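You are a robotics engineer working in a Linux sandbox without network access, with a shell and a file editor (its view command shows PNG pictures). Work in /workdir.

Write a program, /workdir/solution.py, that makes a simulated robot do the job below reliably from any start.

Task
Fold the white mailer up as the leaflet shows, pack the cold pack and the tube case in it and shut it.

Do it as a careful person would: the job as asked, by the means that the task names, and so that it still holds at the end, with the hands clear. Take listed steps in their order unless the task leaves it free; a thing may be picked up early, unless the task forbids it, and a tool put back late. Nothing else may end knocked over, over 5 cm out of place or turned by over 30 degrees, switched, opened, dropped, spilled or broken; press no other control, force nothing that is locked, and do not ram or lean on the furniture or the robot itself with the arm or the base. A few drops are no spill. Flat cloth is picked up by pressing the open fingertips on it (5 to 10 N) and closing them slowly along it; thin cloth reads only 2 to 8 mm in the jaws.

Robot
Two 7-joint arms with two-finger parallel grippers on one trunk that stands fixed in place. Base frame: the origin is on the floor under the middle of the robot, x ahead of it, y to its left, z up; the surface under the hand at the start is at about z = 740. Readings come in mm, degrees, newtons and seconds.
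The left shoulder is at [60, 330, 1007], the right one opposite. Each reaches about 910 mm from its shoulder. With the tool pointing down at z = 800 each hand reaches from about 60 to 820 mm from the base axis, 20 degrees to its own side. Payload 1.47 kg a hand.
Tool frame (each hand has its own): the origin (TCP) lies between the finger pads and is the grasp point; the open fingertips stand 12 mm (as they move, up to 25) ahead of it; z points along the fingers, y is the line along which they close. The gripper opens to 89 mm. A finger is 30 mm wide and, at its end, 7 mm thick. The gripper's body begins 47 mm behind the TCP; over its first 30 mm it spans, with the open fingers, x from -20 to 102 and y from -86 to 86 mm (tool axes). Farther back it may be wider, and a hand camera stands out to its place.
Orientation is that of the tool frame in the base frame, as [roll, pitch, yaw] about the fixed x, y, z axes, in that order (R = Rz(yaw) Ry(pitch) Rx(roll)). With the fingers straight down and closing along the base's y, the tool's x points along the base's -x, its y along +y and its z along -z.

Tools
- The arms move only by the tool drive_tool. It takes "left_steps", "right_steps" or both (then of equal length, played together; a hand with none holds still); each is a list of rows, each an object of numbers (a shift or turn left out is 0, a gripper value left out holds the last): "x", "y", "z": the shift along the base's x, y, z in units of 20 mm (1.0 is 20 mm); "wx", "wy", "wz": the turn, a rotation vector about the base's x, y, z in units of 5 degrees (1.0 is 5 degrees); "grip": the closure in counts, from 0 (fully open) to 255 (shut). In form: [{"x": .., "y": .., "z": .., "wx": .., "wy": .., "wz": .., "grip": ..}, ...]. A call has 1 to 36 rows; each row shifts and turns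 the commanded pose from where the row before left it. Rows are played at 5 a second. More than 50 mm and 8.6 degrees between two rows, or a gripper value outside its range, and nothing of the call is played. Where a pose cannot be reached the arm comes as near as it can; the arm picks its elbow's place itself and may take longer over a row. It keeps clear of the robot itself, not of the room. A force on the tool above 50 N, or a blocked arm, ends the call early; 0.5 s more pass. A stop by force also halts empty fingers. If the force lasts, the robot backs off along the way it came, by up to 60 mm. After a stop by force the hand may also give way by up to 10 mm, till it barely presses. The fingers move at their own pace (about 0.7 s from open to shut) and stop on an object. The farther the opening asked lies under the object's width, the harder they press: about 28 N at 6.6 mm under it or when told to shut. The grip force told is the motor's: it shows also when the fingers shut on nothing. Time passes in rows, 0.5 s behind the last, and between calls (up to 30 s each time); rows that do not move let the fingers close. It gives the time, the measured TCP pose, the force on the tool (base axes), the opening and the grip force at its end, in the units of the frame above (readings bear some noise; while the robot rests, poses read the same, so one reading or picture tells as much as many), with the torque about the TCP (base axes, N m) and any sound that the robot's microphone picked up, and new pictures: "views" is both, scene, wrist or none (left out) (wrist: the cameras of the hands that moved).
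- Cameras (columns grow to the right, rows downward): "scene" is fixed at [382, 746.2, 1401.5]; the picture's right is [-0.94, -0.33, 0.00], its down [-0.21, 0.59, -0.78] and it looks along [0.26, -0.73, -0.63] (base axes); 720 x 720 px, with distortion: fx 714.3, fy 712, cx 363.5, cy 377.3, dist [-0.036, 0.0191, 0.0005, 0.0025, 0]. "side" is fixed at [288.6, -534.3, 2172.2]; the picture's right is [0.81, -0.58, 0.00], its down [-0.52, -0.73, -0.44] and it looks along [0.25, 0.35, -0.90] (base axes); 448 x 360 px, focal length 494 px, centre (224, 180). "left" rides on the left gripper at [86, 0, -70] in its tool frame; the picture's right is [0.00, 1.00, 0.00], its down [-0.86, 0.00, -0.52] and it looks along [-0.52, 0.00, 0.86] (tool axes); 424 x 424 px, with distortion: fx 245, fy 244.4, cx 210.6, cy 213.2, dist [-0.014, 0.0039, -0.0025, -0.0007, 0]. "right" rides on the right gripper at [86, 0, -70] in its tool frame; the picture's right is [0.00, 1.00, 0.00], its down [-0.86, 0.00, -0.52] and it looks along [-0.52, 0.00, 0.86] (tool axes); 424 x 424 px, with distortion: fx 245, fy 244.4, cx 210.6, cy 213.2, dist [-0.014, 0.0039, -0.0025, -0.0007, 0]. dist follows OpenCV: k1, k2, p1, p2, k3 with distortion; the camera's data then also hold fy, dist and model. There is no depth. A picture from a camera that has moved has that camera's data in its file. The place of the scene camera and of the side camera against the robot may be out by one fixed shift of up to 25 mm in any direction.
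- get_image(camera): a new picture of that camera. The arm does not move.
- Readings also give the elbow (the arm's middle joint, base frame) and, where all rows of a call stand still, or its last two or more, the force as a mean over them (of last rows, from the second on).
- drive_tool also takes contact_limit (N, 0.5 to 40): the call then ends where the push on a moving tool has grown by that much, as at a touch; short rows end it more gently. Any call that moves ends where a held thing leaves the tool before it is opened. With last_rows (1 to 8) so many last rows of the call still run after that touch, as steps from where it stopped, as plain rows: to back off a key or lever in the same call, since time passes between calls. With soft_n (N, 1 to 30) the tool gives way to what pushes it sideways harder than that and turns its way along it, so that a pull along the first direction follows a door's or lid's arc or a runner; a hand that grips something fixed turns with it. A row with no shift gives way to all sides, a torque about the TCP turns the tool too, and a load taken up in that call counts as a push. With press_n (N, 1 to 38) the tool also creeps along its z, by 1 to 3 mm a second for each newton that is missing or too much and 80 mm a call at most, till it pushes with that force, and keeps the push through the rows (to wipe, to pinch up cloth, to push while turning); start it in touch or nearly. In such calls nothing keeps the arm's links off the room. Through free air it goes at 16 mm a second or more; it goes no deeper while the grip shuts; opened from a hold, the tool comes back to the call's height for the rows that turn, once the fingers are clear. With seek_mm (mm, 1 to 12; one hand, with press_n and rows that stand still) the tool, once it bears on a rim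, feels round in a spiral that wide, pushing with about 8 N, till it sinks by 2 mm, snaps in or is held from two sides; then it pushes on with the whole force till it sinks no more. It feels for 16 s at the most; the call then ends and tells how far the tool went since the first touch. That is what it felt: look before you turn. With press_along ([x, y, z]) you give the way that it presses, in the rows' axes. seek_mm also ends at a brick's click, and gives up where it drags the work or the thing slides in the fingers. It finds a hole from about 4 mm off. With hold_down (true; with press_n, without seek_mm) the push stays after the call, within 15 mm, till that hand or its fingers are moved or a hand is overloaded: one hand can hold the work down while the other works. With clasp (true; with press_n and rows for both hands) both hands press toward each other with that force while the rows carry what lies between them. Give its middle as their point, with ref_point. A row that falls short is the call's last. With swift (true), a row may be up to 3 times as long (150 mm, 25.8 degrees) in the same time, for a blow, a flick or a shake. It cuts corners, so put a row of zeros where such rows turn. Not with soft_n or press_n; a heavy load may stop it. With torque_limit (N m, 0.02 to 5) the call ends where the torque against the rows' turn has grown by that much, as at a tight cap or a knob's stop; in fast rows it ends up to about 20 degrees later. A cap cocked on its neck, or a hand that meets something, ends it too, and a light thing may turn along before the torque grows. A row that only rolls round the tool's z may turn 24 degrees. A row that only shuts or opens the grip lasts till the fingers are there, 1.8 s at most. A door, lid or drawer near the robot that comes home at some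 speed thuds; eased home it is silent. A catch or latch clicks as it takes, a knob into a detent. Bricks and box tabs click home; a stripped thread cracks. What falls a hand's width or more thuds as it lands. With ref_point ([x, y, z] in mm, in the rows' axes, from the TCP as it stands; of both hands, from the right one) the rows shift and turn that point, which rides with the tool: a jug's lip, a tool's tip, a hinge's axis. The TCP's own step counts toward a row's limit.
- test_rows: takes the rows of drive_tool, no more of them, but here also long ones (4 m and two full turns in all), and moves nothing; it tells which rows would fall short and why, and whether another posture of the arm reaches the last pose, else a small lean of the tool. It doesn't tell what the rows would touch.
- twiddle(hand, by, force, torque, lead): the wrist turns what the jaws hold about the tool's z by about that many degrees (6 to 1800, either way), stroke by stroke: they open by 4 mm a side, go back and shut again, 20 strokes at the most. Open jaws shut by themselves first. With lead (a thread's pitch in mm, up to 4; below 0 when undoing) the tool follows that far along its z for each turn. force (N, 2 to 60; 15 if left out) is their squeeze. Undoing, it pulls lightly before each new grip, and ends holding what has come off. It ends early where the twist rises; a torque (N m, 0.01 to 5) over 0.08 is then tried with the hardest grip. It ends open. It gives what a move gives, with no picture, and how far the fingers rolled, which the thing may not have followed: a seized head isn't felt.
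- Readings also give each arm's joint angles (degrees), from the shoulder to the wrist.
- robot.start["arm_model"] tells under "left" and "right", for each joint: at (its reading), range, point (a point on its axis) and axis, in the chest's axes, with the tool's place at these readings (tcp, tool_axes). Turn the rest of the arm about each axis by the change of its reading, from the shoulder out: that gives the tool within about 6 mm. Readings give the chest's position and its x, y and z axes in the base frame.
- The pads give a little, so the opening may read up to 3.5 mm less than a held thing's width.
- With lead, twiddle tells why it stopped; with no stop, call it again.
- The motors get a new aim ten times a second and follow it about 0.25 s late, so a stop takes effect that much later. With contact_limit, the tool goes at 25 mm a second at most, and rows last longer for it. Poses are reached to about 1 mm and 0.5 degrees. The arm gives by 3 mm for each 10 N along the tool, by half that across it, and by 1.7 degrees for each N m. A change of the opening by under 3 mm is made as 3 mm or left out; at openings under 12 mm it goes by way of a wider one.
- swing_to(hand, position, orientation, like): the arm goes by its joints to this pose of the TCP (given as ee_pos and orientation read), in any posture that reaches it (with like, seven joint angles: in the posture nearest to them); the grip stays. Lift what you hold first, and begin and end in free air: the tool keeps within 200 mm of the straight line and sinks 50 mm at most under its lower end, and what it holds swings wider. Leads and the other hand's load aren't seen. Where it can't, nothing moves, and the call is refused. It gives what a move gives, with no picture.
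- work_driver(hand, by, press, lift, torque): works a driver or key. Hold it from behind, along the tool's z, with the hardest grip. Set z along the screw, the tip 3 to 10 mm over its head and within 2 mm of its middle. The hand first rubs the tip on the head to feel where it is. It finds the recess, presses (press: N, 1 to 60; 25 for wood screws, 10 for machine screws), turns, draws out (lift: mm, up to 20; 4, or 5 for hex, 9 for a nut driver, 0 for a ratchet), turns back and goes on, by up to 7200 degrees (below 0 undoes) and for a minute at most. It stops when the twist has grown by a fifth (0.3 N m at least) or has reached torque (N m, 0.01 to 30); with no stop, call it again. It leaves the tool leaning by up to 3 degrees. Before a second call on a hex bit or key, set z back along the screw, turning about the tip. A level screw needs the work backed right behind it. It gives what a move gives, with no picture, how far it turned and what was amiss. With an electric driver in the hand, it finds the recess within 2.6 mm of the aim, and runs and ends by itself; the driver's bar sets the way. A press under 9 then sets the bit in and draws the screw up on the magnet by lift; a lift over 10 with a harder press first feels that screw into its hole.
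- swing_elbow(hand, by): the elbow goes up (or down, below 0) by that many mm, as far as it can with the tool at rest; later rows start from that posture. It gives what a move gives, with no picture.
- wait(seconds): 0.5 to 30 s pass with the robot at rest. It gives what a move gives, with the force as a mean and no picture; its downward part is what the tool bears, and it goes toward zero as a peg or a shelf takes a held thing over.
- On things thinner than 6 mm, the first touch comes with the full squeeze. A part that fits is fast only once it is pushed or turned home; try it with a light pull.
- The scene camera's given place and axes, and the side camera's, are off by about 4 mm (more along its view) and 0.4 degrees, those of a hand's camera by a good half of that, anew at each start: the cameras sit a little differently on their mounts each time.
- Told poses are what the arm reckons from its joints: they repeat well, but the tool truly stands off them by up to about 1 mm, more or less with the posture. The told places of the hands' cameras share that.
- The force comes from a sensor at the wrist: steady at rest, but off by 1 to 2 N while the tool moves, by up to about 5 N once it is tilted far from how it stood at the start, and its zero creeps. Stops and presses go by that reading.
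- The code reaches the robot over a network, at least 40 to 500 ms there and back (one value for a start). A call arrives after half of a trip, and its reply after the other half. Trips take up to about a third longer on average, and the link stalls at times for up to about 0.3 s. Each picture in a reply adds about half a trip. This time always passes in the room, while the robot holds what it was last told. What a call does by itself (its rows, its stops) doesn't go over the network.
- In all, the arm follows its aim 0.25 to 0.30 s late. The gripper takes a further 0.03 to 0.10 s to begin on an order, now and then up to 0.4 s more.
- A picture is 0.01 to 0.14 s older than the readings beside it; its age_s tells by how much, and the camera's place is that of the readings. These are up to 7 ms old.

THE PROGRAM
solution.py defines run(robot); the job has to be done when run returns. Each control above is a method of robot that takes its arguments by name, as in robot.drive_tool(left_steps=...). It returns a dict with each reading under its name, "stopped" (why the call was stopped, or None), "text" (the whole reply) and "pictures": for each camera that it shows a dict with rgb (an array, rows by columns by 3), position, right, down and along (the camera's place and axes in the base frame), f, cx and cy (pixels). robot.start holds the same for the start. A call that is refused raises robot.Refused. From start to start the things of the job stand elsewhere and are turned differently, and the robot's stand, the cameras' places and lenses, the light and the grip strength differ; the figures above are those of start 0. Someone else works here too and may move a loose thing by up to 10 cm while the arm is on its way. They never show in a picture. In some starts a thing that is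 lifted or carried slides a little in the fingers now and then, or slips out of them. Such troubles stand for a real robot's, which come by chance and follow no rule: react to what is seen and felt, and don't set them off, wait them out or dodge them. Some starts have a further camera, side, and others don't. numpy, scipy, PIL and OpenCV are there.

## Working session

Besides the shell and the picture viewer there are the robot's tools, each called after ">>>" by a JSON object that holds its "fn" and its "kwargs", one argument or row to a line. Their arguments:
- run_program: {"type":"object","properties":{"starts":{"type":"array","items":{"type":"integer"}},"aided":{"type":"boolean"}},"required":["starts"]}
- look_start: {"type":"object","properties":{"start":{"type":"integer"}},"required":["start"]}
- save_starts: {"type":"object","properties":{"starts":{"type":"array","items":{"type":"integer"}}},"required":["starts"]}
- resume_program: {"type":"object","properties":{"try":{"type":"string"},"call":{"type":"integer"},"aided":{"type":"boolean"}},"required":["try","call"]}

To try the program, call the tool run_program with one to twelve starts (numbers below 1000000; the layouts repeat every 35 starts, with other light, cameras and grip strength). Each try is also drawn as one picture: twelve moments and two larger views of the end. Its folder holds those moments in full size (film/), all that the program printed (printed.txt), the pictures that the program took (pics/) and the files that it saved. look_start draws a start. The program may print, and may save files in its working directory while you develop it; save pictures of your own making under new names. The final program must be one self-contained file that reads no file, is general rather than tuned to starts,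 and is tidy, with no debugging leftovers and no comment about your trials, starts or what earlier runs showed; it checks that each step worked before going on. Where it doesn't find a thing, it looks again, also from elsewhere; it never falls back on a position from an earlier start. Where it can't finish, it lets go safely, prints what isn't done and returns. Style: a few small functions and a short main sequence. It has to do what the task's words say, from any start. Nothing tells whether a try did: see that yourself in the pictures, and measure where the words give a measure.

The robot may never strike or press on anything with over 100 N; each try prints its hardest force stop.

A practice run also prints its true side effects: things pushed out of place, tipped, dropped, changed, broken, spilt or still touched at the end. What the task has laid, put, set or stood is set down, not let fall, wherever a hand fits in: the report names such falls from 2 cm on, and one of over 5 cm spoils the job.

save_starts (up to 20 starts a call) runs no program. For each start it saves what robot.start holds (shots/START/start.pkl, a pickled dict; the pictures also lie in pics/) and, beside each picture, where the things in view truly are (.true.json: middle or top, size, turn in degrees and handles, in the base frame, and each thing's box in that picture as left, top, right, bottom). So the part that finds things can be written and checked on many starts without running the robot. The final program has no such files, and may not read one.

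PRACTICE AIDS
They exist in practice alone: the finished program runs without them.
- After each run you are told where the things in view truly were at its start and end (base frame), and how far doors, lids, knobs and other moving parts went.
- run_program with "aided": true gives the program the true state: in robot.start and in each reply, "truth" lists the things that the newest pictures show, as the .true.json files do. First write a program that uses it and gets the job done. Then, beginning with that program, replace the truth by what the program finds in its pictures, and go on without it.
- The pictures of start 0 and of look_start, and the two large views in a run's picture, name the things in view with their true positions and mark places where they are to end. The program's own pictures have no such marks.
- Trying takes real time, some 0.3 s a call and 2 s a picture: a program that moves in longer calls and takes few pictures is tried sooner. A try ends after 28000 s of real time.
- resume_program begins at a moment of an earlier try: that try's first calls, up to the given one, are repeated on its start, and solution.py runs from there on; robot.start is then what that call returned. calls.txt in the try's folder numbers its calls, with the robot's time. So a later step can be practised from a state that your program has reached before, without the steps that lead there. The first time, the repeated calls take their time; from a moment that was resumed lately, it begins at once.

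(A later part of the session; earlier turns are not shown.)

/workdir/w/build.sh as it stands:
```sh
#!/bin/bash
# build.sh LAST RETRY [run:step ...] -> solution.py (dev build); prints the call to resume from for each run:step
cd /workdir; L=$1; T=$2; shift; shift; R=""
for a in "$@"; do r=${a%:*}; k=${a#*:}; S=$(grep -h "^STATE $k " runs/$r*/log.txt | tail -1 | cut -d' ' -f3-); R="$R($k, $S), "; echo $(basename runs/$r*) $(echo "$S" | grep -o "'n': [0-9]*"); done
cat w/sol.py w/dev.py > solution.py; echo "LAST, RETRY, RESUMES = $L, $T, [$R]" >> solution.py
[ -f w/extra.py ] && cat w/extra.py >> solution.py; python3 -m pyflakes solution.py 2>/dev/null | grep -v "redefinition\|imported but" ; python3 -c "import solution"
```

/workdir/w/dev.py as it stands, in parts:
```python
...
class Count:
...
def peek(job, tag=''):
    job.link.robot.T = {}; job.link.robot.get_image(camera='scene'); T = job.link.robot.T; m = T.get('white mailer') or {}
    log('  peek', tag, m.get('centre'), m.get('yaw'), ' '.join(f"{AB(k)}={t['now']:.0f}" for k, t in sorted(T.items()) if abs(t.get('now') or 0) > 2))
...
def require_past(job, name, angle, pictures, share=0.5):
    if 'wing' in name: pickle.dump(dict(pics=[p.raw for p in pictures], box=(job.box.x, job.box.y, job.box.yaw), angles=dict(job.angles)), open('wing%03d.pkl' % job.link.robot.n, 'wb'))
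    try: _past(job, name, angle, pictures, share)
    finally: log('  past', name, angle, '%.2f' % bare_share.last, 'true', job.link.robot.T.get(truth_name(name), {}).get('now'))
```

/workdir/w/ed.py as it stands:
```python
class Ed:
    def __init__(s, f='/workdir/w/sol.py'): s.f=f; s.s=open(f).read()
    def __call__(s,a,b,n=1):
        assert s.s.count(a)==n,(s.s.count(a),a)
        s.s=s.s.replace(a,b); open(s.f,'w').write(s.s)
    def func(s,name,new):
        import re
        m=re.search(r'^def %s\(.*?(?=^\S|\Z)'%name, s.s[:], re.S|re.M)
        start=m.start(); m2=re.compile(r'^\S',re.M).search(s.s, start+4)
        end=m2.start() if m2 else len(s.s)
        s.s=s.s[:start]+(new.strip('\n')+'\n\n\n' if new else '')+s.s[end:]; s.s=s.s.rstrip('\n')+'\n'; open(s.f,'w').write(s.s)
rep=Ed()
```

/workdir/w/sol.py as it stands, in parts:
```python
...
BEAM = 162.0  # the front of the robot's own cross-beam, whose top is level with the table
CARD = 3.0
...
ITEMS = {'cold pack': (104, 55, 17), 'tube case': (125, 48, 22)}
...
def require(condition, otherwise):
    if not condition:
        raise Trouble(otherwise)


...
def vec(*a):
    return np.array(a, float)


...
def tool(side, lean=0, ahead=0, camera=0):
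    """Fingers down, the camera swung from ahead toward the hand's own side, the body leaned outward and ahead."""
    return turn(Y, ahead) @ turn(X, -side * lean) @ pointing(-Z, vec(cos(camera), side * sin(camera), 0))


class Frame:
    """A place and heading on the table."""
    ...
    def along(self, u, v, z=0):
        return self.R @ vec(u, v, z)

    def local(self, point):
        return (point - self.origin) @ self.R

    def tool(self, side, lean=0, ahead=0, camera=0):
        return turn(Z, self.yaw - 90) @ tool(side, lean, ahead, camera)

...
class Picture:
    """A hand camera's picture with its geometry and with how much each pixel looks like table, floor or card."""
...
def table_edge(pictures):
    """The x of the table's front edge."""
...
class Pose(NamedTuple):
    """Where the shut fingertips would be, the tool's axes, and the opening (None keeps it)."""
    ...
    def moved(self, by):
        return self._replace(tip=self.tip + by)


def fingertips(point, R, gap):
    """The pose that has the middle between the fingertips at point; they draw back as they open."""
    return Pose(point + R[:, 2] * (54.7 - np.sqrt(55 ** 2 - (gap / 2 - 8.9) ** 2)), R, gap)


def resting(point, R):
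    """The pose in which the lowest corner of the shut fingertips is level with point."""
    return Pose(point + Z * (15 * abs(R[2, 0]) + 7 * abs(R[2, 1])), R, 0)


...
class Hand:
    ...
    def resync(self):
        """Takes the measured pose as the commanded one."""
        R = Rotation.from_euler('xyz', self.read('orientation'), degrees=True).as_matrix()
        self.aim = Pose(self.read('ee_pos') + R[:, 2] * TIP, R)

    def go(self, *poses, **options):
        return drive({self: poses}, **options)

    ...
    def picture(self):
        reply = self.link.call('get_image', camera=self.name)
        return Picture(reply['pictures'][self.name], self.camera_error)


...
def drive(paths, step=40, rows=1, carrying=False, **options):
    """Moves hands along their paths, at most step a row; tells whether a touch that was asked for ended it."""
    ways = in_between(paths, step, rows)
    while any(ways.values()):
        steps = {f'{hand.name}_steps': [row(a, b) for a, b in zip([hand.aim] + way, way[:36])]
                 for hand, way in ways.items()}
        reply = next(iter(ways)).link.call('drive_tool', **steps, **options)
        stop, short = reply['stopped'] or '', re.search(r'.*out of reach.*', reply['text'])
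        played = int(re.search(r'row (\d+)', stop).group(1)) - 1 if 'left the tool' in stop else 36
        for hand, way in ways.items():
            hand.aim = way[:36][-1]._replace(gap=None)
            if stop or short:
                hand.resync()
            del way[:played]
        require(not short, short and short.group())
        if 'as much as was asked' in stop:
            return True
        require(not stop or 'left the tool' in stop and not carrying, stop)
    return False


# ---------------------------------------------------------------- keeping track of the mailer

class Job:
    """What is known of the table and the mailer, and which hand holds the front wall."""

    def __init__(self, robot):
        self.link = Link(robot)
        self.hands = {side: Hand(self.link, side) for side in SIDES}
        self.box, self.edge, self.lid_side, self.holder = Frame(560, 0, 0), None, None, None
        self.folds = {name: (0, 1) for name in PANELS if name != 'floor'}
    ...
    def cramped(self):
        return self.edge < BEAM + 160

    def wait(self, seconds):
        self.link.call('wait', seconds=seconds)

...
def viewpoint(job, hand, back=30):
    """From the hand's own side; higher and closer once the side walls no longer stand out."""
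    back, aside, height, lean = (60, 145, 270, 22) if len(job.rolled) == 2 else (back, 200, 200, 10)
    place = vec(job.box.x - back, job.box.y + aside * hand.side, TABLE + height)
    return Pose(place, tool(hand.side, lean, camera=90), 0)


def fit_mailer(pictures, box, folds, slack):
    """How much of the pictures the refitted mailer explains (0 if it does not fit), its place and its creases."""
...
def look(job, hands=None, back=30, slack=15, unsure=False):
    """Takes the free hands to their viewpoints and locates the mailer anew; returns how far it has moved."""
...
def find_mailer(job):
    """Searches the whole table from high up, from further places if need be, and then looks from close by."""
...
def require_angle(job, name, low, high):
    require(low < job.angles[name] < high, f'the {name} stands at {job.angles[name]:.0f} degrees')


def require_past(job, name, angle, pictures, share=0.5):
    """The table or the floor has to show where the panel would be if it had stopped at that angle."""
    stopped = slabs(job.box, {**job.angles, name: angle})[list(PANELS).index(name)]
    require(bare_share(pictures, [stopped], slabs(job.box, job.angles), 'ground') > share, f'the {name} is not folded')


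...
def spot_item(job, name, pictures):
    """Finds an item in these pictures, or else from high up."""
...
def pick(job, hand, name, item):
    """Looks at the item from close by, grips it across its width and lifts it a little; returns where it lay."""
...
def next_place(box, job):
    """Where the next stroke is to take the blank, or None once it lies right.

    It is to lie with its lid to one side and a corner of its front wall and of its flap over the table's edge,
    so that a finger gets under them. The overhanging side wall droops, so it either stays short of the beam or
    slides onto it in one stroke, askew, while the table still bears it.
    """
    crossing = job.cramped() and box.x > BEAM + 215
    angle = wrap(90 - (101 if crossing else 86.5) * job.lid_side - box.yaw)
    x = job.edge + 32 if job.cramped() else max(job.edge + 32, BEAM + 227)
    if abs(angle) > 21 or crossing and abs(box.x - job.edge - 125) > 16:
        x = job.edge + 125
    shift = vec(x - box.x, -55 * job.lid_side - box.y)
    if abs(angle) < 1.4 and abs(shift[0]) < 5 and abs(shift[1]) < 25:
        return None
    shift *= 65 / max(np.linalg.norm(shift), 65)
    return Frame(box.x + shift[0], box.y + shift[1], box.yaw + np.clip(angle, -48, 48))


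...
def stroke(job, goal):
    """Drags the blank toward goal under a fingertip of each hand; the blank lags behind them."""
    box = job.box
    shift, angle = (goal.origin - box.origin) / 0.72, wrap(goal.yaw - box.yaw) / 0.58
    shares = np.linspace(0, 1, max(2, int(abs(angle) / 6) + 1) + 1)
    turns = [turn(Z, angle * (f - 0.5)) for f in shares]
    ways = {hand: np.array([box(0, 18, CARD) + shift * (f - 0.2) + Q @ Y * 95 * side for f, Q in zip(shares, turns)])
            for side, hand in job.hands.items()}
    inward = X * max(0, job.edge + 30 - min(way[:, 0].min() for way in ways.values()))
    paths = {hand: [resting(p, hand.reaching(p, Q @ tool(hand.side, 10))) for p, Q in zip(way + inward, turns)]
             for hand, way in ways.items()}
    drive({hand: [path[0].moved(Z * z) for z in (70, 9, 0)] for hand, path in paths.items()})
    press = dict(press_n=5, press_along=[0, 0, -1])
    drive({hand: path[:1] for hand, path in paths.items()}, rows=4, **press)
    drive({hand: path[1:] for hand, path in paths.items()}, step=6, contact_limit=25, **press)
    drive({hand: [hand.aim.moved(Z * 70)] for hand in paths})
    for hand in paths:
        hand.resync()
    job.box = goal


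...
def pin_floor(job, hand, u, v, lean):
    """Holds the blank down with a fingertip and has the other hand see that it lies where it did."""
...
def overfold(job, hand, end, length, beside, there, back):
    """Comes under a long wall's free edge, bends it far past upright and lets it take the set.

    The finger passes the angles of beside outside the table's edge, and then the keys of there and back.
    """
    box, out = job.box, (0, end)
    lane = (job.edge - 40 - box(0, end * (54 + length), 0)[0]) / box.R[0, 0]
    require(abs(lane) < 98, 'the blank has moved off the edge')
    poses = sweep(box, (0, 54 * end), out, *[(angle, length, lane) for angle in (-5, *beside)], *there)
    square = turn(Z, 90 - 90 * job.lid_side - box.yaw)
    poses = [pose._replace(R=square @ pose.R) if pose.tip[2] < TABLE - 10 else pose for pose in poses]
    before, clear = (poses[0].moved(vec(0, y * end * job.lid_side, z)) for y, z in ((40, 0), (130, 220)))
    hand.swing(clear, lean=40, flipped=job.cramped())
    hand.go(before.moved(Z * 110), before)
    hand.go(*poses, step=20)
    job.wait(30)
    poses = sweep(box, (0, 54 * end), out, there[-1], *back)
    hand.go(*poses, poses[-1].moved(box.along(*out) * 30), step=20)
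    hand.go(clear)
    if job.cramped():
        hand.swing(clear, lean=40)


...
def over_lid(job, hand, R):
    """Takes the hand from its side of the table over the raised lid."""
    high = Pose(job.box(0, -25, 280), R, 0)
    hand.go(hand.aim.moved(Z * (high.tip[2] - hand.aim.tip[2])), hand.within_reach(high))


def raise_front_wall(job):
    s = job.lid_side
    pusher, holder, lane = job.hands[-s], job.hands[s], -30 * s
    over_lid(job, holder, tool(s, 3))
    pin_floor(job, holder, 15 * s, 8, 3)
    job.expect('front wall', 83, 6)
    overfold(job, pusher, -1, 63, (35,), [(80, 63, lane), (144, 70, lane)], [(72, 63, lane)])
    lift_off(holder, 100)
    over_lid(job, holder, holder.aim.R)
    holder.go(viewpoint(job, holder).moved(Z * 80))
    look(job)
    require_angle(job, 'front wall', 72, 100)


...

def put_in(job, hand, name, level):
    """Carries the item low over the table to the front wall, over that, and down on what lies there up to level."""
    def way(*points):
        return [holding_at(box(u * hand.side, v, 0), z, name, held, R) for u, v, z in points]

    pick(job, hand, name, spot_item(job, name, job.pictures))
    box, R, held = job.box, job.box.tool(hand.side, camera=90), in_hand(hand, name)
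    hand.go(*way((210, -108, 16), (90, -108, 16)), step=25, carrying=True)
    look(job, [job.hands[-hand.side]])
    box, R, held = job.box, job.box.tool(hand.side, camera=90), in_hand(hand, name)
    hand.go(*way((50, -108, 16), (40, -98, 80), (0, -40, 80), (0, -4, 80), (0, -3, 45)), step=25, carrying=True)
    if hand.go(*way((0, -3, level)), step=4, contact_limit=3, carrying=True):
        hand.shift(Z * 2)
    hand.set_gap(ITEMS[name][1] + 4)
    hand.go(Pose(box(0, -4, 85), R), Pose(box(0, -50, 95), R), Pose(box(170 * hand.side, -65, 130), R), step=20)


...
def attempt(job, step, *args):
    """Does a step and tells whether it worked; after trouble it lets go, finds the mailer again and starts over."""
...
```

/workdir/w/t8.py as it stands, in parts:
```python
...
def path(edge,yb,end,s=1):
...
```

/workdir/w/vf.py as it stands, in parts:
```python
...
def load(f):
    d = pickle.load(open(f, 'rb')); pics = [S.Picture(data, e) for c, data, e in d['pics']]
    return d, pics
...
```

>>> {"fn": "resume_program", "kwargs": {
  "try": "070_start63",
  "call": 345,
  "aided": true
}}

```text
start 63: the program ran to its end; ended at 795 s after 30 calls; force stops 0; side effects: none; picture: runs/071_start63/film.png
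truly, at the start (base frame, mm): white mailer middle [430.0, -35.0, 741.0], turned -122.0 degrees; cold pack middle [400.0, 400.0, 748.0], turned -160.0 degrees; white mailer inside top [433.0, -37.0, 743.0], turned -122.0 degrees; tube case middle [521.0, -292.0, 751.0], turned -6.0 degrees; white mailer left inner wall middle [533.0, 129.0, 741.0], turned to 0.0 degrees (shut 90.0, open 0.0); white mailer left wall top middle [515.0, 101.0, 741.0], turned to 0.0 degrees (shut 90.0, open 0.0); white mailer left front ear middle [419.0, 106.0, 741.0], turned to -0.0 degrees (shut 90.0, open 0.0); white mailer left outer wall middle [496.0, 71.0, 741.0], turned to -0.0 degrees (shut 90.0, open 0.0); white mailer right back ear middle [440.0, -176.0, 741.0], turned to 0.0 degrees (shut 90.0, open 0.0); white mailer right outer wall middle [363.0, -140.0, 741.0], turned to -0.0 degrees (shut 90.0, open 0.0); white mailer right wall top middle [344.0, -170.0, 741.0], turned to 0.0 degrees (shut 90.0, open 0.0); white mailer right lid wing middle [517.0, -214.0, 741.0], turned to 0.0 degrees (shut 90.0, open 0.0); white mailer right inner wall middle [326.0, -199.0, 741.0], turned to 0.0 degrees (shut 90.0, open 0.0); white mailer back wall middle [502.0, -80.0, 741.0], turned to -0.0 degrees (shut 90.0, open 0.0); white mailer left back ear middle [561.0, 17.0, 741.0], turned to 0.0 degrees (shut 90.0, open 0.0); white mailer lid middle [573.0, -125.0, 741.0], turned to -0.0 degrees (shut 90.0, open 0.0)
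truly, at the end (base frame, mm): white mailer middle [467.0, -3.0, 741.0], turned 91.0 degrees; cold pack middle [471.0, -7.0, 751.0], turned -91.0 degrees; white mailer inside top [463.0, -3.0, 743.0], turned 91.0 degrees; tube case middle [660.0, -46.0, 751.0], turned -89.0 degrees; white mailer left lid wing middle [404.0, -83.0, 861.0], turned to 96.4 degrees (shut 90.0, open 0.0); white mailer right lid wing middle [403.0, 79.0, 861.0], turned to 89.6 degrees (shut 90.0, open 0.0); white mailer tuck flap middle [364.0, -4.0, 920.0], turned to 48.5 degrees (shut 90.0, open 0.0); white mailer lid middle [384.0, -4.0, 849.0], turned to -30.6 degrees (shut 90.0, open 0.0); white mailer left wall top middle [467.0, -93.0, 805.0], turned to 80.2 degrees (shut 90.0, open 0.0); white mailer right wall top middle [466.0, 87.0, 805.0], turned to 80.2 degrees (shut 90.0, open 0.0); white mailer left back ear middle [437.0, -93.0, 772.0], turned to 89.5 degrees (shut 90.0, open 0.0); white mailer right back ear middle [435.0, 87.0, 772.0], turned to 89.5 degrees (shut 90.0, open 0.0); white mailer left outer wall middle [467.0, -96.0, 773.0], turned to 89.6 degrees (shut 90.0, open 0.0); white mailer left inner wall middle [467.0, -89.0, 775.0], turned to 99.0 degrees (shut 90.0, open 0.0); white mailer right outer wall middle [466.0, 91.0, 773.0], turned to 89.6 degrees (shut 90.0, open 0.0); white mailer right inner wall middle [466.0, 84.0, 775.0], turned to 99.1 degrees (shut 90.0, open 0.0)
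truly, parts that move: white mailer left inner wall turns from 90 (shut) to 0 (open) degrees: 0 at the start, 0 to 109.3 on the way, 99 at the end; white mailer left wall top turns from 90 (shut) to 0 (open) degrees: 0 at the start, 0 to 99 on the way, 80.2 at the end; white mailer left front ear turns from 90 (shut) to 0 (open) degrees: -0 at the start, -5.9 to 160.4 on the way, 89.5 at the end; white mailer left outer wall turns from 90 (shut) to 0 (open) degrees: -0 at the start, -0 to 90.3 on the way, 89.6 at the end; white mailer right back ear turns from 90 (shut) to 0 (open) degrees: 0 at the start, -30.3 to 167.8 on the way, 89.5 at the end; white mailer right outer wall turns from 90 (shut) to 0 (open) degrees: -0 at the start, -0 to 90.4 on the way, 89.6 at the end; white mailer right wall top turns from 90 (shut) to 0 (open) degrees: 0 at the start, 0 to 99.3 on the way, 80.2 at the end; white mailer right lid wing turns from 90 (shut) to 0 (open) degrees: 0 at the start, -8.9 to 172 on the way, 89.6 at the end
```

```bash
cd /workdir; cut -c1-170 runs/071_start63/log.txt
```

```text
  peek  [467.0, -3.0, 741.0] 91.0 LBE=90 LIW=99 LLW=96 LOW=90 LWT=80 LID=-31 RBE=90 RIW=99 RLW=90 ROW=90 RWT=80 FLAP=48
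   #2 drive t750 l [ 407  151 1033] F[-0.1  0.  -0.2] w0.0 g23 J[  3 -23  11 132  28  68  94] r [ 408 -157 1032] F[-0.5  0.1 -0.3] w0.0 g23 J[  1 -23  12 132  28  69  92]
  fit #4 ok [465.   -1.2  90.8] moved [-2.   1.8 -0.2] err [-2.   1.8 -0.2] sd [0.5 0.3 0.3] n 259/375  sh 0.008 FW=90 BW=89 LID=-30/-31 FLAP=46/48 LW=94/90 RW=94/96
WHERE tube case [568.0, -51.0, 751.0] -95.0 0 box [467.0, -3.0, 741.0] 91.0
   #7 drive t755 r [569 -51 796] F[-0.1  0.2 -0.7] w0.0 g23 J[ 13  34  19 101 -15  47  38] 
   #8 drive t757 r [569 -51 786] F[ 0.1  0.5 -0.1] w0.0 g23 J[ 13  36  18 101 -15  46  38] stopped in row 5 (right hand): the force on the tool changed by as much as was 
   #9 drive t759 r [569 -51 786] F[0.5 0.4 2.2] w0.0 g22 J[ 13  36  18 101 -15  46  38] 
   #10 drive t761 r [599 -50 786] F[-1.5  0.   4.9] w0.0 g22 J[ 13  40  18  93 -15  50  36] 
   #11 drive t762 r [598 -51 894] F[-0.3  0.3 -0.7] w0.0 g23 J[ 12  31  19  88 -12  62  34] 
   #12 drive t765 r [ 404 -155 1030] F[-0.6 -0.3 -0.8] w0.0 g23 J[  1 -24  12 132  28  69  92] 
WHERE tube case [597.0, -49.0, 751.0] -91.0 0 box [467.0, -3.0, 741.0] 91.0
   #15 drive t770 r [597 -48 795] F[-0.1  0.  -0.8] w0.0 g23 J[ 13  39  18  93 -15  51  36] 
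   #16 drive t771 r [598 -49 786] F[-0.2  0.3 -0.3] w0.0 g23 J[ 13  40  18  93 -15  50  36] stopped in row 5 (right hand): the force on the tool changed by as much as was
   #17 drive t773 r [598 -49 786] F[-2.1 -1.   7. ] w0.0 g22 J[ 13  40  18  93 -15  50  36] 
   #18 drive t775 r [628 -48 786] F[-2.3  0.   6.8] w0.0 g22 J[ 14  45  17  84 -15  53  34] 
   #19 drive t776 r [627 -48 892] F[-0.1  0.2 -0.5] w0.0 g23 J[ 13  37  18  79 -12  66  32] 
   #20 drive t779 r [ 405 -155 1031] F[-0.8  0.  -0.6] w0.0 g23 J[  1 -24  12 133  28  69  93] 
WHERE tube case [627.0, -48.0, 751.0] -91.0 0 box [467.0, -3.0, 741.0] 91.0
   #23 drive t784 r [627 -48 796] F[-0.2  0.3 -0.7] w0.0 g22 J[ 13  44  18  84 -15  54  34] 
   #24 drive t786 r [628 -48 786] F[ 0.   0.5 -0.1] w0.0 g22 J[ 13  45  18  84 -16  53  35] stopped in row 5 (right hand): the force on the tool changed by as much as was
   #25 drive t787 r [629 -47 786] F[-4.1 -1.5 13.1] w0.0 g22 J[ 13  46  18  83 -16  53  34] 
   #26 drive t789 r [660 -46 786] F[-2.4  0.3 11.3] w0.0 g22 J[ 14  51  17  73 -15  57  32] 
   #27 drive t791 r [658 -48 886] F[-0.4  0.2 -0.7] w0.0 g22 J[ 14  44  18  69 -13  69  31] 
   #28 drive t794 r [ 404 -155 1032] F[-0.4  0.2 -0.9] w0.0 g22 J[  1 -24  12 132  28  69  92] 
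WHERE tube case [660.0, -46.0, 751.0] -89.0 0 box [467.0, -3.0, 741.0] 91.0
```

```bash
cd /workdir; cat > w/off.py <<'E'
import sys, json; sys.path.insert(0,'/workdir/w')
import numpy as np, sol as S
from PIL import Image
def pic(run, name):
    d=json.load(open(f'/workdir/runs/{run}/pics/{name}.json')); d['rgb']=np.array(Image.open(f'/workdir/runs/{run}/pics/{name}.png').convert('RGB')); return S.Picture(d, np.zeros(6))
E
python3 - <<'E'
import sys; sys.path.insert(0,'/workdir/w')
from off import *
r='070_start68'
flat={n:(0,1) for n in S.PANELS if n!='floor'}
up=dict(flat); up['back wall']=(80,8)
print('edge',S.table_edge([pic(r,n) for n in ('005_left','006_right','009_left','010_right')]))
for ns,f,g in ((('045_left','046_right'),flat,(400,55,175)),(('055_left','056_right'),flat,(392,55,176)),(('062_right',),flat,(392,55,176)),(('077_left','078_right'),up,(398,55,175)),(('085_left',),up,(398,55,175)),(('098_left','099_right'),up,(398,55,175))):
    s,b,a=S.fit_mailer([pic(r,n) for n in ns],S.Frame(*g),f,15); print(ns,int(s),np.round([b.x,b.y,b.yaw],1),round(a['back wall']))
E
grep -h "^survey" runs/06[4-9]*/log.txt | awk '{for(i=1;i<=NF;i++) if($i=="edge") print $(i+1)}' | sort -n | tr '\n' ' '; echo
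for f in runs/06[689]*/log.txt; do echo $f $(grep -h "^survey" $f | grep -o "edge [0-9.]* s [-0-9]*") $(grep -h "^STATE [234] " $f | grep -o "'box': [^]]*]" | tail -3 | tr -d "'" | sed 's/box: //'); done | cut -c6-
```

```text
edge 343.0412368774414
('045_left', '046_right') 57581 [410.9  52.9 176.4] 0
('055_left', '056_right') 60157 [389.1  52.3 176.7] 0
('062_right',) 43970 [389.2  51.5 176.6] 1
('077_left', '078_right') 12048 [395.3  54.8 177.1] 89
('085_left',) 19602 [396.9  59.2 176.5] 84
('098_left', '099_right') 15637 [398.9  51.5 176. ] 74
295.2 296.3 296.3 297.5 297.5 297.8 299.6 300.1 345.9 346.8 347.2 347.3 394.7 394.7 394.7 395.1 395.1 395.6 396.4 397.0 445.0 445.3 445.9 445.9 446.5 446.6 497.1 
066_start13/log.txt edge 445.9 s 1 [481.24, -55.02, 1.47] [485.4, -56.41, 2.05] [488.94, -56.45, 1.54]
066_start14/log.txt edge 347.2 s 1 [393.35, -56.35, 1.03] [420.46, -68.54, -22.22] [429.05, -64.39, -25.11]
066_start20/log.txt edge 347.3 s 1 [386.77, -54.78, 2.25] [390.43, -55.4, 2.13] [393.3, -52.08, 1.14]
066_start24/log.txt edge 445.3 s 1 [472.29, -63.34, 2.14] [477.24, -65.05, 1.74] [480.95, -63.98, 0.5]
066_start27/log.txt edge 297.5 s -1 [330.18, 54.36, 177.73] [332.61, 55.16, 177.79] [334.56, 53.44, 178.05]
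066_start9/log.txt edge 296.3 s -1 [327.98, 54.87, -182.28] [331.07, 53.41, -182.11] [333.99, 48.29, -180.87]
068_start12/log.txt edge 395.1 s 1 [423.06, -59.18, 3.42] [427.25, -61.24, 3.57] [430.5, -59.71, 2.26]
068_start14/log.txt edge 346.8 s 1 [390.87, -58.35, 2.25] [395.64, -60.57, 2.24] [399.6, -57.91, 0.95]
068_start18/log.txt edge 297.8 s 1 [330.26, -54.1, 4.48] [333.81, -55.13, 3.85] [336.37, -50.5, 2.88]
068_start21/log.txt edge 395.6 s -1 [427.48, 53.62, 176.28] [431.29, 55.34, 176.21] [434.7, 53.21, 176.92]
068_start34/log.txt edge 345.9 s -1 [389.09, 55.03, 177.16] [393.04, 56.55, 177.2] [396.26, 52.0, 178.29]
068_start8/log.txt edge 300.1 s 1 [333.24, -54.57, 3.81] [336.58, -55.71, 3.32] [340.43, -50.55, 2.58]
069_start35/log.txt edge 446.6 s -1 [479.24, 55.45, -183.47] [482.94, 59.17, -183.57] [486.2, 59.17, -183.25]
069_start36/log.txt edge 395.1 s -1 [423.44, 54.69, -183.03] [427.41, 56.15, -182.63] [429.79, 56.91, -182.3]
069_start38/log.txt edge 394.7 s 1 [427.05, -55.08, 3.54] [430.63, -57.24, 3.52] [433.29, -55.71, 2.46]
069_start40/log.txt edge 394.7 s 1 [422.09, -57.39, 3.73] [427.39, -59.69, 3.75] [427.78, -57.22, 2.36]
069_start42/log.txt edge 396.4 s 1 [427.28, -55.08, 3.27] [430.66, -57.07, 3.06] [433.08, -54.37, 1.92]
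069_start44/log.txt edge 297.5 s -1 [330.22, 54.42, -184.02] [332.32, 54.55, -183.62] [335.84, 54.16, -184.02]
069_start45/log.txt edge 397.0 s 1 [424.83, -54.78, 3.28] [428.58, -56.59, 3.24] [431.46, -55.98, 2.5]
069_start46/log.txt edge 446.5 s -1 [477.12, 54.49, 176.85] [481.2, 56.87, 177.03] [484.79, 56.34, 177.58]
069_start50/log.txt edge 394.7 s 1 [428.08, -54.96, 3.46] [430.25, -57.43, 3.6] [433.16, -56.11, 3.11]
069_start54/log.txt edge 295.2 s 1 [327.02, -54.09, 4.28] [330.03, -53.54, 4.35] [333.82, -51.29, 3.65]
```

```bash
cd /workdir/w; python3 - <<'E'
from ed import rep
rep('''        require(not stop or 'left the tool' in stop and not carrying, stop)
    return False
''','''        require(not stop or 'left the tool' in stop and not carrying, stop)
    return False


def drag(paths):
    """Presses the fingertips on what they touch, draws that along their paths and lifts them off."""
    press = dict(press_n=5, press_along=[0, 0, -1])
    drive({hand: [hand.aim] for hand in paths}, rows=4, **press)
    drive(paths, step=6, contact_limit=25, **press)
    drive({hand: [hand.aim.moved(Z * 70)] for hand in paths})
    for hand in paths:
        hand.resync()
''')
rep('''    press = dict(press_n=5, press_along=[0, 0, -1])
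    drive({hand: path[:1] for hand, path in paths.items()}, rows=4, **press)
    drive({hand: path[1:] for hand, path in paths.items()}, step=6, contact_limit=25, **press)
    drive({hand: [hand.aim.moved(Z * 70)] for hand in paths})
    for hand in paths:
        hand.resync()
    job.box = goal
''','''    drag({hand: path[1:] for hand, path in paths.items()})
    job.box = goal
''')
rep('''    x = job.edge + 32 if job.cramped() else max(job.edge + 32, BEAM + 227)
    if abs(angle) > 21 or crossing and abs(box.x - job.edge - 125) > 16:
        x = job.edge + 125
    shift = vec(x - box.x, -55 * job.lid_side - box.y)
''','''    inland = abs(angle) > 21 or crossing and abs(box.x - job.edge - 125) > 16
    shift = vec((job.edge + 125 if inland else job.brink()) - box.x, -55 * job.lid_side - box.y)
''')
rep('''    def wait(self, seconds):
''','''    def brink(self):
        """The x of the blank's middle while its long walls are raised."""
        return self.edge + 32 if self.cramped() else max(self.edge + 32, BEAM + 227)

    def wait(self, seconds):
''')
rep('''    lane = (job.edge - 40 - box(0, end * (54 + length), 0)[0]) / box.R[0, 0]
    require(abs(lane) < 98, 'the blank has moved off the edge')
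''','''    lane = (job.edge - 36 - box(0, end * (54 + length), 0)[0]) / box.R[0, 0]
    require(abs(lane) < 110, 'the blank has moved off the edge')
''')
rep('''    over_lid(job, holder, tool(s, 3))
    pin_floor(job, holder, 15 * s, 8, 3)
''','''    over_lid(job, holder, tool(s, 3))
    draw_back_to_edge(job, holder)
    pin_floor(job, holder, 15 * s, 8, 3)
''')
rep('''def raise_front_wall(job):
''','''def draw_back_to_edge(job, hand):
    """Makes up for what the blank has crept while the back wall was bent."""
    crept = job.box.x - job.brink()
    if crept > 12:
        pose = resting(job.box(0, 0, CARD) + X * crept / 2, tool(hand.side, 3))
        hand.go(*[pose.moved(job.box.along(0, v, z)) for v, z in ((-25, 90), (-25, 10), (0, 9), (0, 0))])
        drag({hand: [pose.moved(-X * crept / 0.72)]})
        job.box = Frame(job.brink(), job.box.y, job.box.yaw)
        look(job, [job.hands[-hand.side]])


def raise_front_wall(job):
''')
rep('''def put_in(job, hand, name, level):
''','''def slide_item(hand, item, top, way, camera):
    """Feels for the item's top and draws it along under the shut fingertips."""
    pose = Pose(item(0, 0, top), tool(hand.side, camera=camera), 0)
    hand.go(pose.moved(Z * 170), pose.moved(Z * (70 - top)))
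    hand.go(pose, step=5, contact_limit=3)
    drag({hand: [hand.aim.moved(way)]})


def clear_of_box(job, hand, name):
    """Where the item lies, once there is room for the open jaws between it and the box."""
    item = spot_item(job, name, job.pictures)
    u, v, _ = job.box.local(item.origin)
    away = job.box.along(u - np.clip(u, -96, 96), min(v + 57, 0))
    gap = np.linalg.norm(away)
    require(gap > 0, f'the {name} lies on the box')
    if gap > 90:
        return item
    camera = np.clip(np.degrees(np.arctan2(away[1] * hand.side, away[0])), -45, 90)
    slide_item(hand, item, ITEMS[name][2], away * (115 / gap - 1), camera)
    hand.shift(Z * 100)
    look(job)
    return spot_item(job, name, job.pictures)


def put_in(job, hand, name, level):
''')
rep("pick(job, hand, name, spot_item(job, name, job.pictures))","pick(job, hand, name, clear_of_box(job, hand, name))")
E
python3 lint.py sol.py; cd ..; cat > w/extra.py <<'E'
def run(robot):
    global JOB
    JOB = job = Job(Count(robot))
    job.folds.update({'back wall': (82, 8), 'lid': (0, 1.5), 'left back ear': (-9, 4), 'right back ear': (-9, 4)}); job.lid_side = -1
    peek(job); m = job.link.robot.T['white mailer']; job.box = Frame(*m['centre'][:2], m['yaw']); job.edge = 345
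    find_mailer(job)
    if NODRAW: globals()['draw_back_to_edge'] = lambda *a: None
    attempt(job, raise_front_wall); peek(job)
NODRAW = True
E
w/build.sh 20 True; tail -8 runs/070_start68/calls.txt
```

```text
unused run
169 385.8 s get_image
170 387.3 s wait
171 389.4 s drive_tool
172 391.3 s drive_tool
173 392.3 s drive_tool
174 399.0 s drive_tool
175 400.9 s drive_tool
176 402.7 s drive_tool
```

>>> {"fn": "resume_program", "kwargs": {
  "try": "070_start68",
  "call": 176,
  "aided": true
}}

```text
start 68: the program ran to its end; ended at 492 s after 28 calls; force stops 0; side effects: none; picture: runs/072_start68/film.png
truly, at the start (base frame, mm): white mailer middle [512.0, 25.0, 741.0], turned -114.0 degrees; cold pack middle [600.0, 400.0, 748.0], turned -18.0 degrees; white mailer inside top [515.0, 24.0, 743.0], turned -114.0 degrees; tube case middle [730.0, -301.0, 751.0], turned 87.0 degrees; white mailer right lid wing middle [623.0, -140.0, 741.0], turned to 0.0 degrees (shut 90.0, open 0.0); white mailer left front ear middle [482.0, 164.0, 741.0], turned to -0.0 degrees (shut 90.0, open 0.0); white mailer right back ear middle [542.0, -113.0, 741.0], turned to 0.0 degrees (shut 90.0, open 0.0); white mailer front wall middle [434.0, 60.0, 741.0], turned to 0.0 degrees (shut 90.0, open 0.0); white mailer left outer wall middle [563.0, 139.0, 741.0], turned to -0.0 degrees (shut 90.0, open 0.0); white mailer left wall top middle [577.0, 171.0, 741.0], turned to 0.0 degrees (shut 90.0, open 0.0); white mailer right inner wall middle [432.0, -152.0, 741.0], turned to 0.0 degrees (shut 90.0, open 0.0); white mailer left inner wall middle [591.0, 202.0, 741.0], turned to 0.0 degrees (shut 90.0, open 0.0); white mailer right wall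 top middle [446.0, -120.0, 741.0], turned to 0.0 degrees (shut 90.0, open 0.0); white mailer right outer wall middle [461.0, -89.0, 741.0], turned to -0.0 degrees (shut 90.0, open 0.0); white mailer lid middle [666.0, -44.0, 741.0], turned to -0.0 degrees (shut 90.0, open 0.0); white mailer tuck flap middle [740.0, -77.0, 741.0], turned to -0.0 degrees (shut 90.0, open 0.0)
truly, at the end (base frame, mm): white mailer middle [457.0, -6.0, 741.0], turned 172.0 degrees; cold pack middle [600.0, 400.0, 748.0], turned -18.0 degrees; white mailer inside top [457.0, -10.0, 743.0], turned 172.0 degrees; tube case middle [730.0, -301.0, 751.0], turned 87.0 degrees; white mailer tuck flap middle [444.0, -98.0, 933.0], turned to 0.9 degrees (shut 90.0, open 0.0); white mailer right lid wing middle [342.0, -67.0, 855.0], turned to 0.2 degrees (shut 90.0, open 0.0); white mailer lid middle [446.0, -82.0, 855.0], turned to -0.0 degrees (shut 90.0, open 0.0); white mailer left lid wing middle [550.0, -97.0, 855.0], turned to 0.3 degrees (shut 90.0, open 0.0); white mailer right back ear middle [336.0, -55.0, 770.0], turned to -13.7 degrees (shut 90.0, open 0.0); white mailer back wall middle [449.0, -66.0, 773.0], turned to 78.4 degrees (shut 90.0, open 0.0); white mailer right front ear middle [361.0, 74.0, 774.0], turned to 43.8 degrees (shut 90.0, open 0.0); white mailer left back ear middle [560.0, -87.0, 770.0], turned to -13.7 degrees (shut 90.0, open 0.0); white mailer right outer wall middle [334.0, 12.0, 742.0], turned to 0.1 degrees (shut 90.0, open 0.0); white mailer right wall top middle [299.0, 17.0, 742.0], turned to 0.0 degrees (shut 90.0, open 0.0); white mailer front wall middle [468.0, 71.0, 762.0], turned to 41.7 degrees (shut 90.0, open 0.0); white mailer right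 inner wall middle [265.0, 22.0, 742.0], turned to -0.0 degrees (shut 90.0, open 0.0)
truly, parts that move: white mailer right lid wing turns from 90 (shut) to 0 (open) degrees: 0 at the start, 0 to 0.3 on the way, 0.2 at the end; white mailer left front ear turns from 90 (shut) to 0 (open) degrees: -0 at the start, -0 to 0.1 on the way, 0 at the end; white mailer right back ear turns from 90 (shut) to 0 (open) degrees: 0 at the start, -28.4 to 0.1 on the way, -13.7 at the end; white mailer front wall turns from 90 (shut) to 0 (open) degrees: 0 at the start, 0 to 72.2 on the way, 41.7 at the end; white mailer left outer wall turns from 90 (shut) to 0 (open) degrees: -0 at the start, -0 to 0.8 on the way, 0.5 at the end; white mailer left wall top turns from 90 (shut) to 0 (open) degrees: 0 at the start, 0 to 0 on the way, -0 at the end; white mailer right inner wall turns from 90 (shut) to 0 (open) degrees: 0 at the start, 0 to 0 on the way, -0 at the end; white mailer left inner wall turns from 90 (shut) to 0 (open) degrees: 0 at the start, 0 to 0 on the way, -0 at the end
```

```bash
cd /workdir; cut -c1-190 runs/072_start68/log.txt; cat runs/072_start68/printed.txt
```

```text
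  peek  [401.0, 51.0, 741.0] 174.0 BW=76 LBE=-14 RBE=-14
   #2 swing t406 r [ 552 -300 1082] F[ 0.2 -0.1 -0.1] w10.0 g0 J[  3 -13   1 118  -1  55   5] 
   #3 swing t409 l [ 552  300 1083] F[-0.4 -0.4 -0.3] w10.0 g0 J[  6 -13  -1 118  -2  55   5] 
   #4 drive t411 l [ 552  300 1083] F[-0.4 -0.3 -0.2] w0.0 g23 J[  6 -13  -1 118  -2  55   5] r [ 552 -300 1082] F[-0.1 -0.3 -0.1] w0.0 g23 J[  3 -13   1 118  -1  55   5] 
  fit #6 ok [404.8  49.6 173.3] moved [ 3.8 -1.4 -0.7] err [ 3.8 -1.4 -0.7] sd [0.7 0.6 0.3] n 140/185  sh 0.001 BW=81/76
   #7 drive t415 l [375 254 964] F[-0.8  0.1  0.5] w0.0 g22 J[ -3 -30   9 146  16  64  88] r [ 375 -154  963] F[ 0.  -0.6 -0.1] w0.0 g23 J[  2 -26  20 142  21  61 100] 
  fit #9 ok [403.1  53.6 172.6] moved [-1.7  4.1 -0.7] err [ 2.1  2.6 -1.4] sd [0.5 0.7 0.2] n 156/360  sh 0.002 BW=75/76
   #10 drive t421 r [ 406   76 1044] F[ 0.  -0.5 -0.4] w0.0 g23 J[19 10 33 94 -4 75 53] 
   #11 drive t424 r [417  41 777] F[ 0.3 -0.6 -0.4] w0.0 g22 J[ 20  26  26 120 -16  35  56] 
   #12 drive t425 r [417  42 768] F[ 0.1 -0.2  0.4] w0.0 g23 J[ 21  28  25 120 -17  34  57] 
   #13 drive t427 r [418  43 767] F[-5.1 -5.3 20.9] w0.0 g22 J[ 21  28  25 120 -17  33  57] 
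   #14 drive t428 l [373 258 964] F[-0.6 -0.3  0.4] w0.0 g23 J[ -3 -31   8 146  16  65  87] 
  fit #15 ok [404.2  56.5 173.2] moved [1.1 2.9 0.6] err [ 1.2  4.5 -0.8] sd [0.9 0.7 0.3] n 112/169  sh 0.001 BW=78/76 LBE=-9/-14
   #16 swing t432 l [308 323 944] F[-2.5 -1.1  1.2] w0.0 g22 J[-26 -32  -4 154  33  81 -41] 
   #17 drive t434 l [308 232 723] F[-2.3 -1.2  1.1] w0.0 g22 J[ -9  10   8 161  78  40 -76] 
   #18 drive t442 l [373  93 790] F[ -6.5  11.9 -10.5] w0.0 g23 J[  4   7  19 148  72  37 -47] 
   #19 wait t472 l [373  91 790] F[-7.  11.4 -6.4] w0.0 g22 J[  4   7  19 148  72  37 -47] r [426  37 768] F[  3.1 -13.6  19.9] w0.0 g21 J[ 20  28  24 120 -17  32  57] 
   #20 drive t477 l [388 179 786] F[-2.3 -1.1  1.1] w0.0 g23 J[ -4   6  11 149  62  45 -54] 
   #21 drive t479 l [308 323 943] F[-2.4 -1.   1.2] w0.0 g23 J[-24 -32  -5 154  32  80 -40] 
   #22 drive t481 r [417  41 854] F[ 0.2 -0.3 -0.6] w0.0 g23 J[ 18  17  29 118  -9  45  52] 
   #23 drive t483 r [ 407   81 1044] F[ 0.1 -0.4 -0.2] w0.0 g23 J[20 11 32 93 -4 75 53] 
   #24 drive t486 r [ 374 -147 1044] F[ 0.1 -0.4 -0.3] w0.0 g23 J[  3 -28  18 130  18  74 104] 
   #25 drive t490 l [374 261 963] F[-0.6 -0.3  0.4] w0.0 g23 J[-40 -40  38 144  35  74  70] r [ 374 -147  964] F[-0.1 -0.3 -0.3] w0.0 g23 J[  3 -25  20 142  20  60 102] 
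  fit #27 BAD [453.4   1.8 172.1] moved [ 49.2 -54.7  -1. ] err [-3.6  7.8  0.1] sd [1.2 0.7 0.4] n 136/355  sh 0.026 FW=82/42 BW=80/78 LFE=-0/44
  fit #27 ok [455.   -7.4 171.4] moved [ 50.8 -63.9  -1.8] err [-2.  -1.4 -0.6] sd [1.  0.4 0.2] n 189/328  sh 0.002 FW=83/42 BW=79/78 LFE=-0/44
  peek  [457.0, -6.0, 741.0] 172.0 BW=78 FW=42 LBE=-14 RBE=-14 RFE=44
```

```bash
cd /workdir/w; python3 - <<'E'
from ed import rep
rep('''    box, out = job.box, (0, end)
    lane = (job.edge - 36 - box(0, end * (54 + length), 0)[0]) / box.R[0, 0]
    require(abs(lane) < 110, 'the blank has moved off the edge')
''','''    box, out, lane = job.box, (0, end), free_lane(job, end, length)
    require(abs(lane) < 99, 'the blank has moved off the edge')
''')
rep('''def overfold(job''','''def free_lane(job, end, length):
    """The u at which a long wall's free edge stands out from the table far enough for a finger."""
    return (job.edge - 36 - job.box(0, end * (54 + length), 0)[0]) / job.box.R[0, 0]


def overfold(job''')
rep('''    """Makes up for what the blank has crept while the back wall was bent."""
    crept = job.box.x - job.brink()
    if crept > 12:
''','''    """Makes up for the blank's creeping if the finger would only get under the front wall's ear."""
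    if abs(free_lane(job, -1, 63)) > 94:
        crept = max(job.box.x - job.brink(), 5)
''')
rep('''    over_lid(job, holder, holder.aim.R)
    holder.go(viewpoint(job, holder).moved(Z * 80))
    look(job)
    require_angle(job, 'front wall', 72, 100)
''','''    over_lid(job, holder, holder.aim.R)
    above = holder.picture()
    holder.go(viewpoint(job, holder).moved(Z * 80))
    look(job)
    require_past(job, 'front wall', 60, [above])
''')
E
python3 lint.py sol.py; cd ..; sed -i 's/NODRAW = True/NODRAW = False/' w/extra.py; sed -i "s/if 'wing' in name: pickle/if 'w' in name: pickle/" w/dev.py; w/build.sh 20 True
```

```text
unused run
```

>>> {"fn": "resume_program", "kwargs": {
  "try": "070_start68",
  "call": 176,
  "aided": true
}}

```text
start 68: the program ran to its end; ended at 686 s after 164 calls; force stops 0; side effects: none; picture: runs/073_start68/film.png
truly, at the start (base frame, mm): white mailer middle [512.0, 25.0, 741.0], turned -114.0 degrees; cold pack middle [600.0, 400.0, 748.0], turned -18.0 degrees; white mailer inside top [515.0, 24.0, 743.0], turned -114.0 degrees; tube case middle [730.0, -301.0, 751.0], turned 87.0 degrees; white mailer right lid wing middle [623.0, -140.0, 741.0], turned to 0.0 degrees (shut 90.0, open 0.0); white mailer left front ear middle [482.0, 164.0, 741.0], turned to -0.0 degrees (shut 90.0, open 0.0); white mailer right back ear middle [542.0, -113.0, 741.0], turned to 0.0 degrees (shut 90.0, open 0.0); white mailer front wall middle [434.0, 60.0, 741.0], turned to 0.0 degrees (shut 90.0, open 0.0); white mailer left outer wall middle [563.0, 139.0, 741.0], turned to -0.0 degrees (shut 90.0, open 0.0); white mailer left wall top middle [577.0, 171.0, 741.0], turned to 0.0 degrees (shut 90.0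, open 0.0); white mailer right inner wall middle [432.0, -152.0, 741.0], turned to 0.0 degrees (shut 90.0, open 0.0); white mailer left inner wall middle [591.0, 202.0, 741.0], turned to 0.0 degrees (shut 90.0, open 0.0); white mailer right wall top middle [446.0, -120.0, 741.0], turned to 0.0 degrees (shut 90.0, open 0.0); white mailer right outer wall middle [461.0, -89.0, 741.0], turned to -0.0 degrees (shut 90.0, open 0.0); white mailer lid middle [666.0, -44.0, 741.0], turned to -0.0 degrees (shut 90.0, open 0.0); white mailer tuck flap middle [740.0, -77.0, 741.0], turned to -0.0 degrees (shut 90.0, open 0.0)
truly, at the end (base frame, mm): white mailer middle [392.0, 63.0, 741.0], turned 172.0 degrees; cold pack middle [600.0, 400.0, 748.0], turned -18.0 degrees; white mailer inside top [391.0, 59.0, 743.0], turned 172.0 degrees; tube case middle [730.0, -301.0, 751.0], turned 87.0 degrees; white mailer tuck flap middle [377.0, -35.0, 932.0], turned to 0.9 degrees (shut 90.0, open 0.0); white mailer lid middle [380.0, -17.0, 854.0], turned to 0.5 degrees (shut 90.0, open 0.0); white mailer left lid wing middle [484.0, -33.0, 854.0], turned to 0.3 degrees (shut 90.0, open 0.0); white mailer right lid wing middle [276.0, -2.0, 854.0], turned to 0.2 degrees (shut 90.0, open 0.0); white mailer back wall middle [383.0, 2.0, 772.0], turned to 76.3 degrees (shut 90.0, open 0.0); white mailer left back ear middle [494.0, -20.0, 769.0], turned to -13.7 degrees (shut 90.0, open 0.0); white mailer right back ear middle [270.0, 14.0, 769.0], turned to -13.7 degrees (shut 90.0, open 0.0); white mailer front wall middle [404.0, 147.0, 742.0], turned to 0.6 degrees (shut 90.0, open 0.0); white mailer left outer wall middle [515.0, 44.0, 742.0], turned to 0.0 degrees (shut 90.0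, open 0.0); white mailer left front ear middle [517.0, 129.0, 742.0], turned to 0.0 degrees (shut 90.0, open 0.0); white mailer right outer wall middle [268.0, 81.0, 741.0], turned to -0.8 degrees (shut 90.0, open 0.0); white mailer left wall top middle [550.0, 39.0, 742.0], turned to -0.0 degrees (shut 90.0, open 0.0)
truly, parts that move: white mailer right lid wing turns from 90 (shut) to 0 (open) degrees: 0 at the start, 0 to 0.2 on the way, 0.2 at the end; white mailer left front ear turns from 90 (shut) to 0 (open) degrees: -0 at the start, -0 to -0 on the way, 0 at the end; white mailer right back ear turns from 90 (shut) to 0 (open) degrees: 0 at the start, -13.8 to 0 on the way, -13.7 at the end; white mailer front wall turns from 90 (shut) to 0 (open) degrees: 0 at the start, 0 to 0.7 on the way, 0.6 at the end; white mailer left outer wall turns from 90 (shut) to 0 (open) degrees: -0 at the start, -0 to -0 on the way, 0 at the end; white mailer left wall top turns from 90 (shut) to 0 (open) degrees: 0 at the start, 0 to 0 on the way, -0 at the end; white mailer right inner wall turns from 90 (shut) to 0 (open) degrees: 0 at the start, 0 to 0 on the way, -0 at the end; white mailer left inner wall turns from 90 (shut) to 0 (open) degrees: 0 at the start, 0 to 0 on the way, -0 at the end
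raise_front_wall: the blank has moved off the edge
raise_front_wall: the blank has moved off the edge
raise_front_wall: the blank has moved off the edge
raise_front_wall: the blank has moved off the edge
raise_front_wall: the blank has moved off the edge
raise_front_wall: the blank has moved off the edge
```

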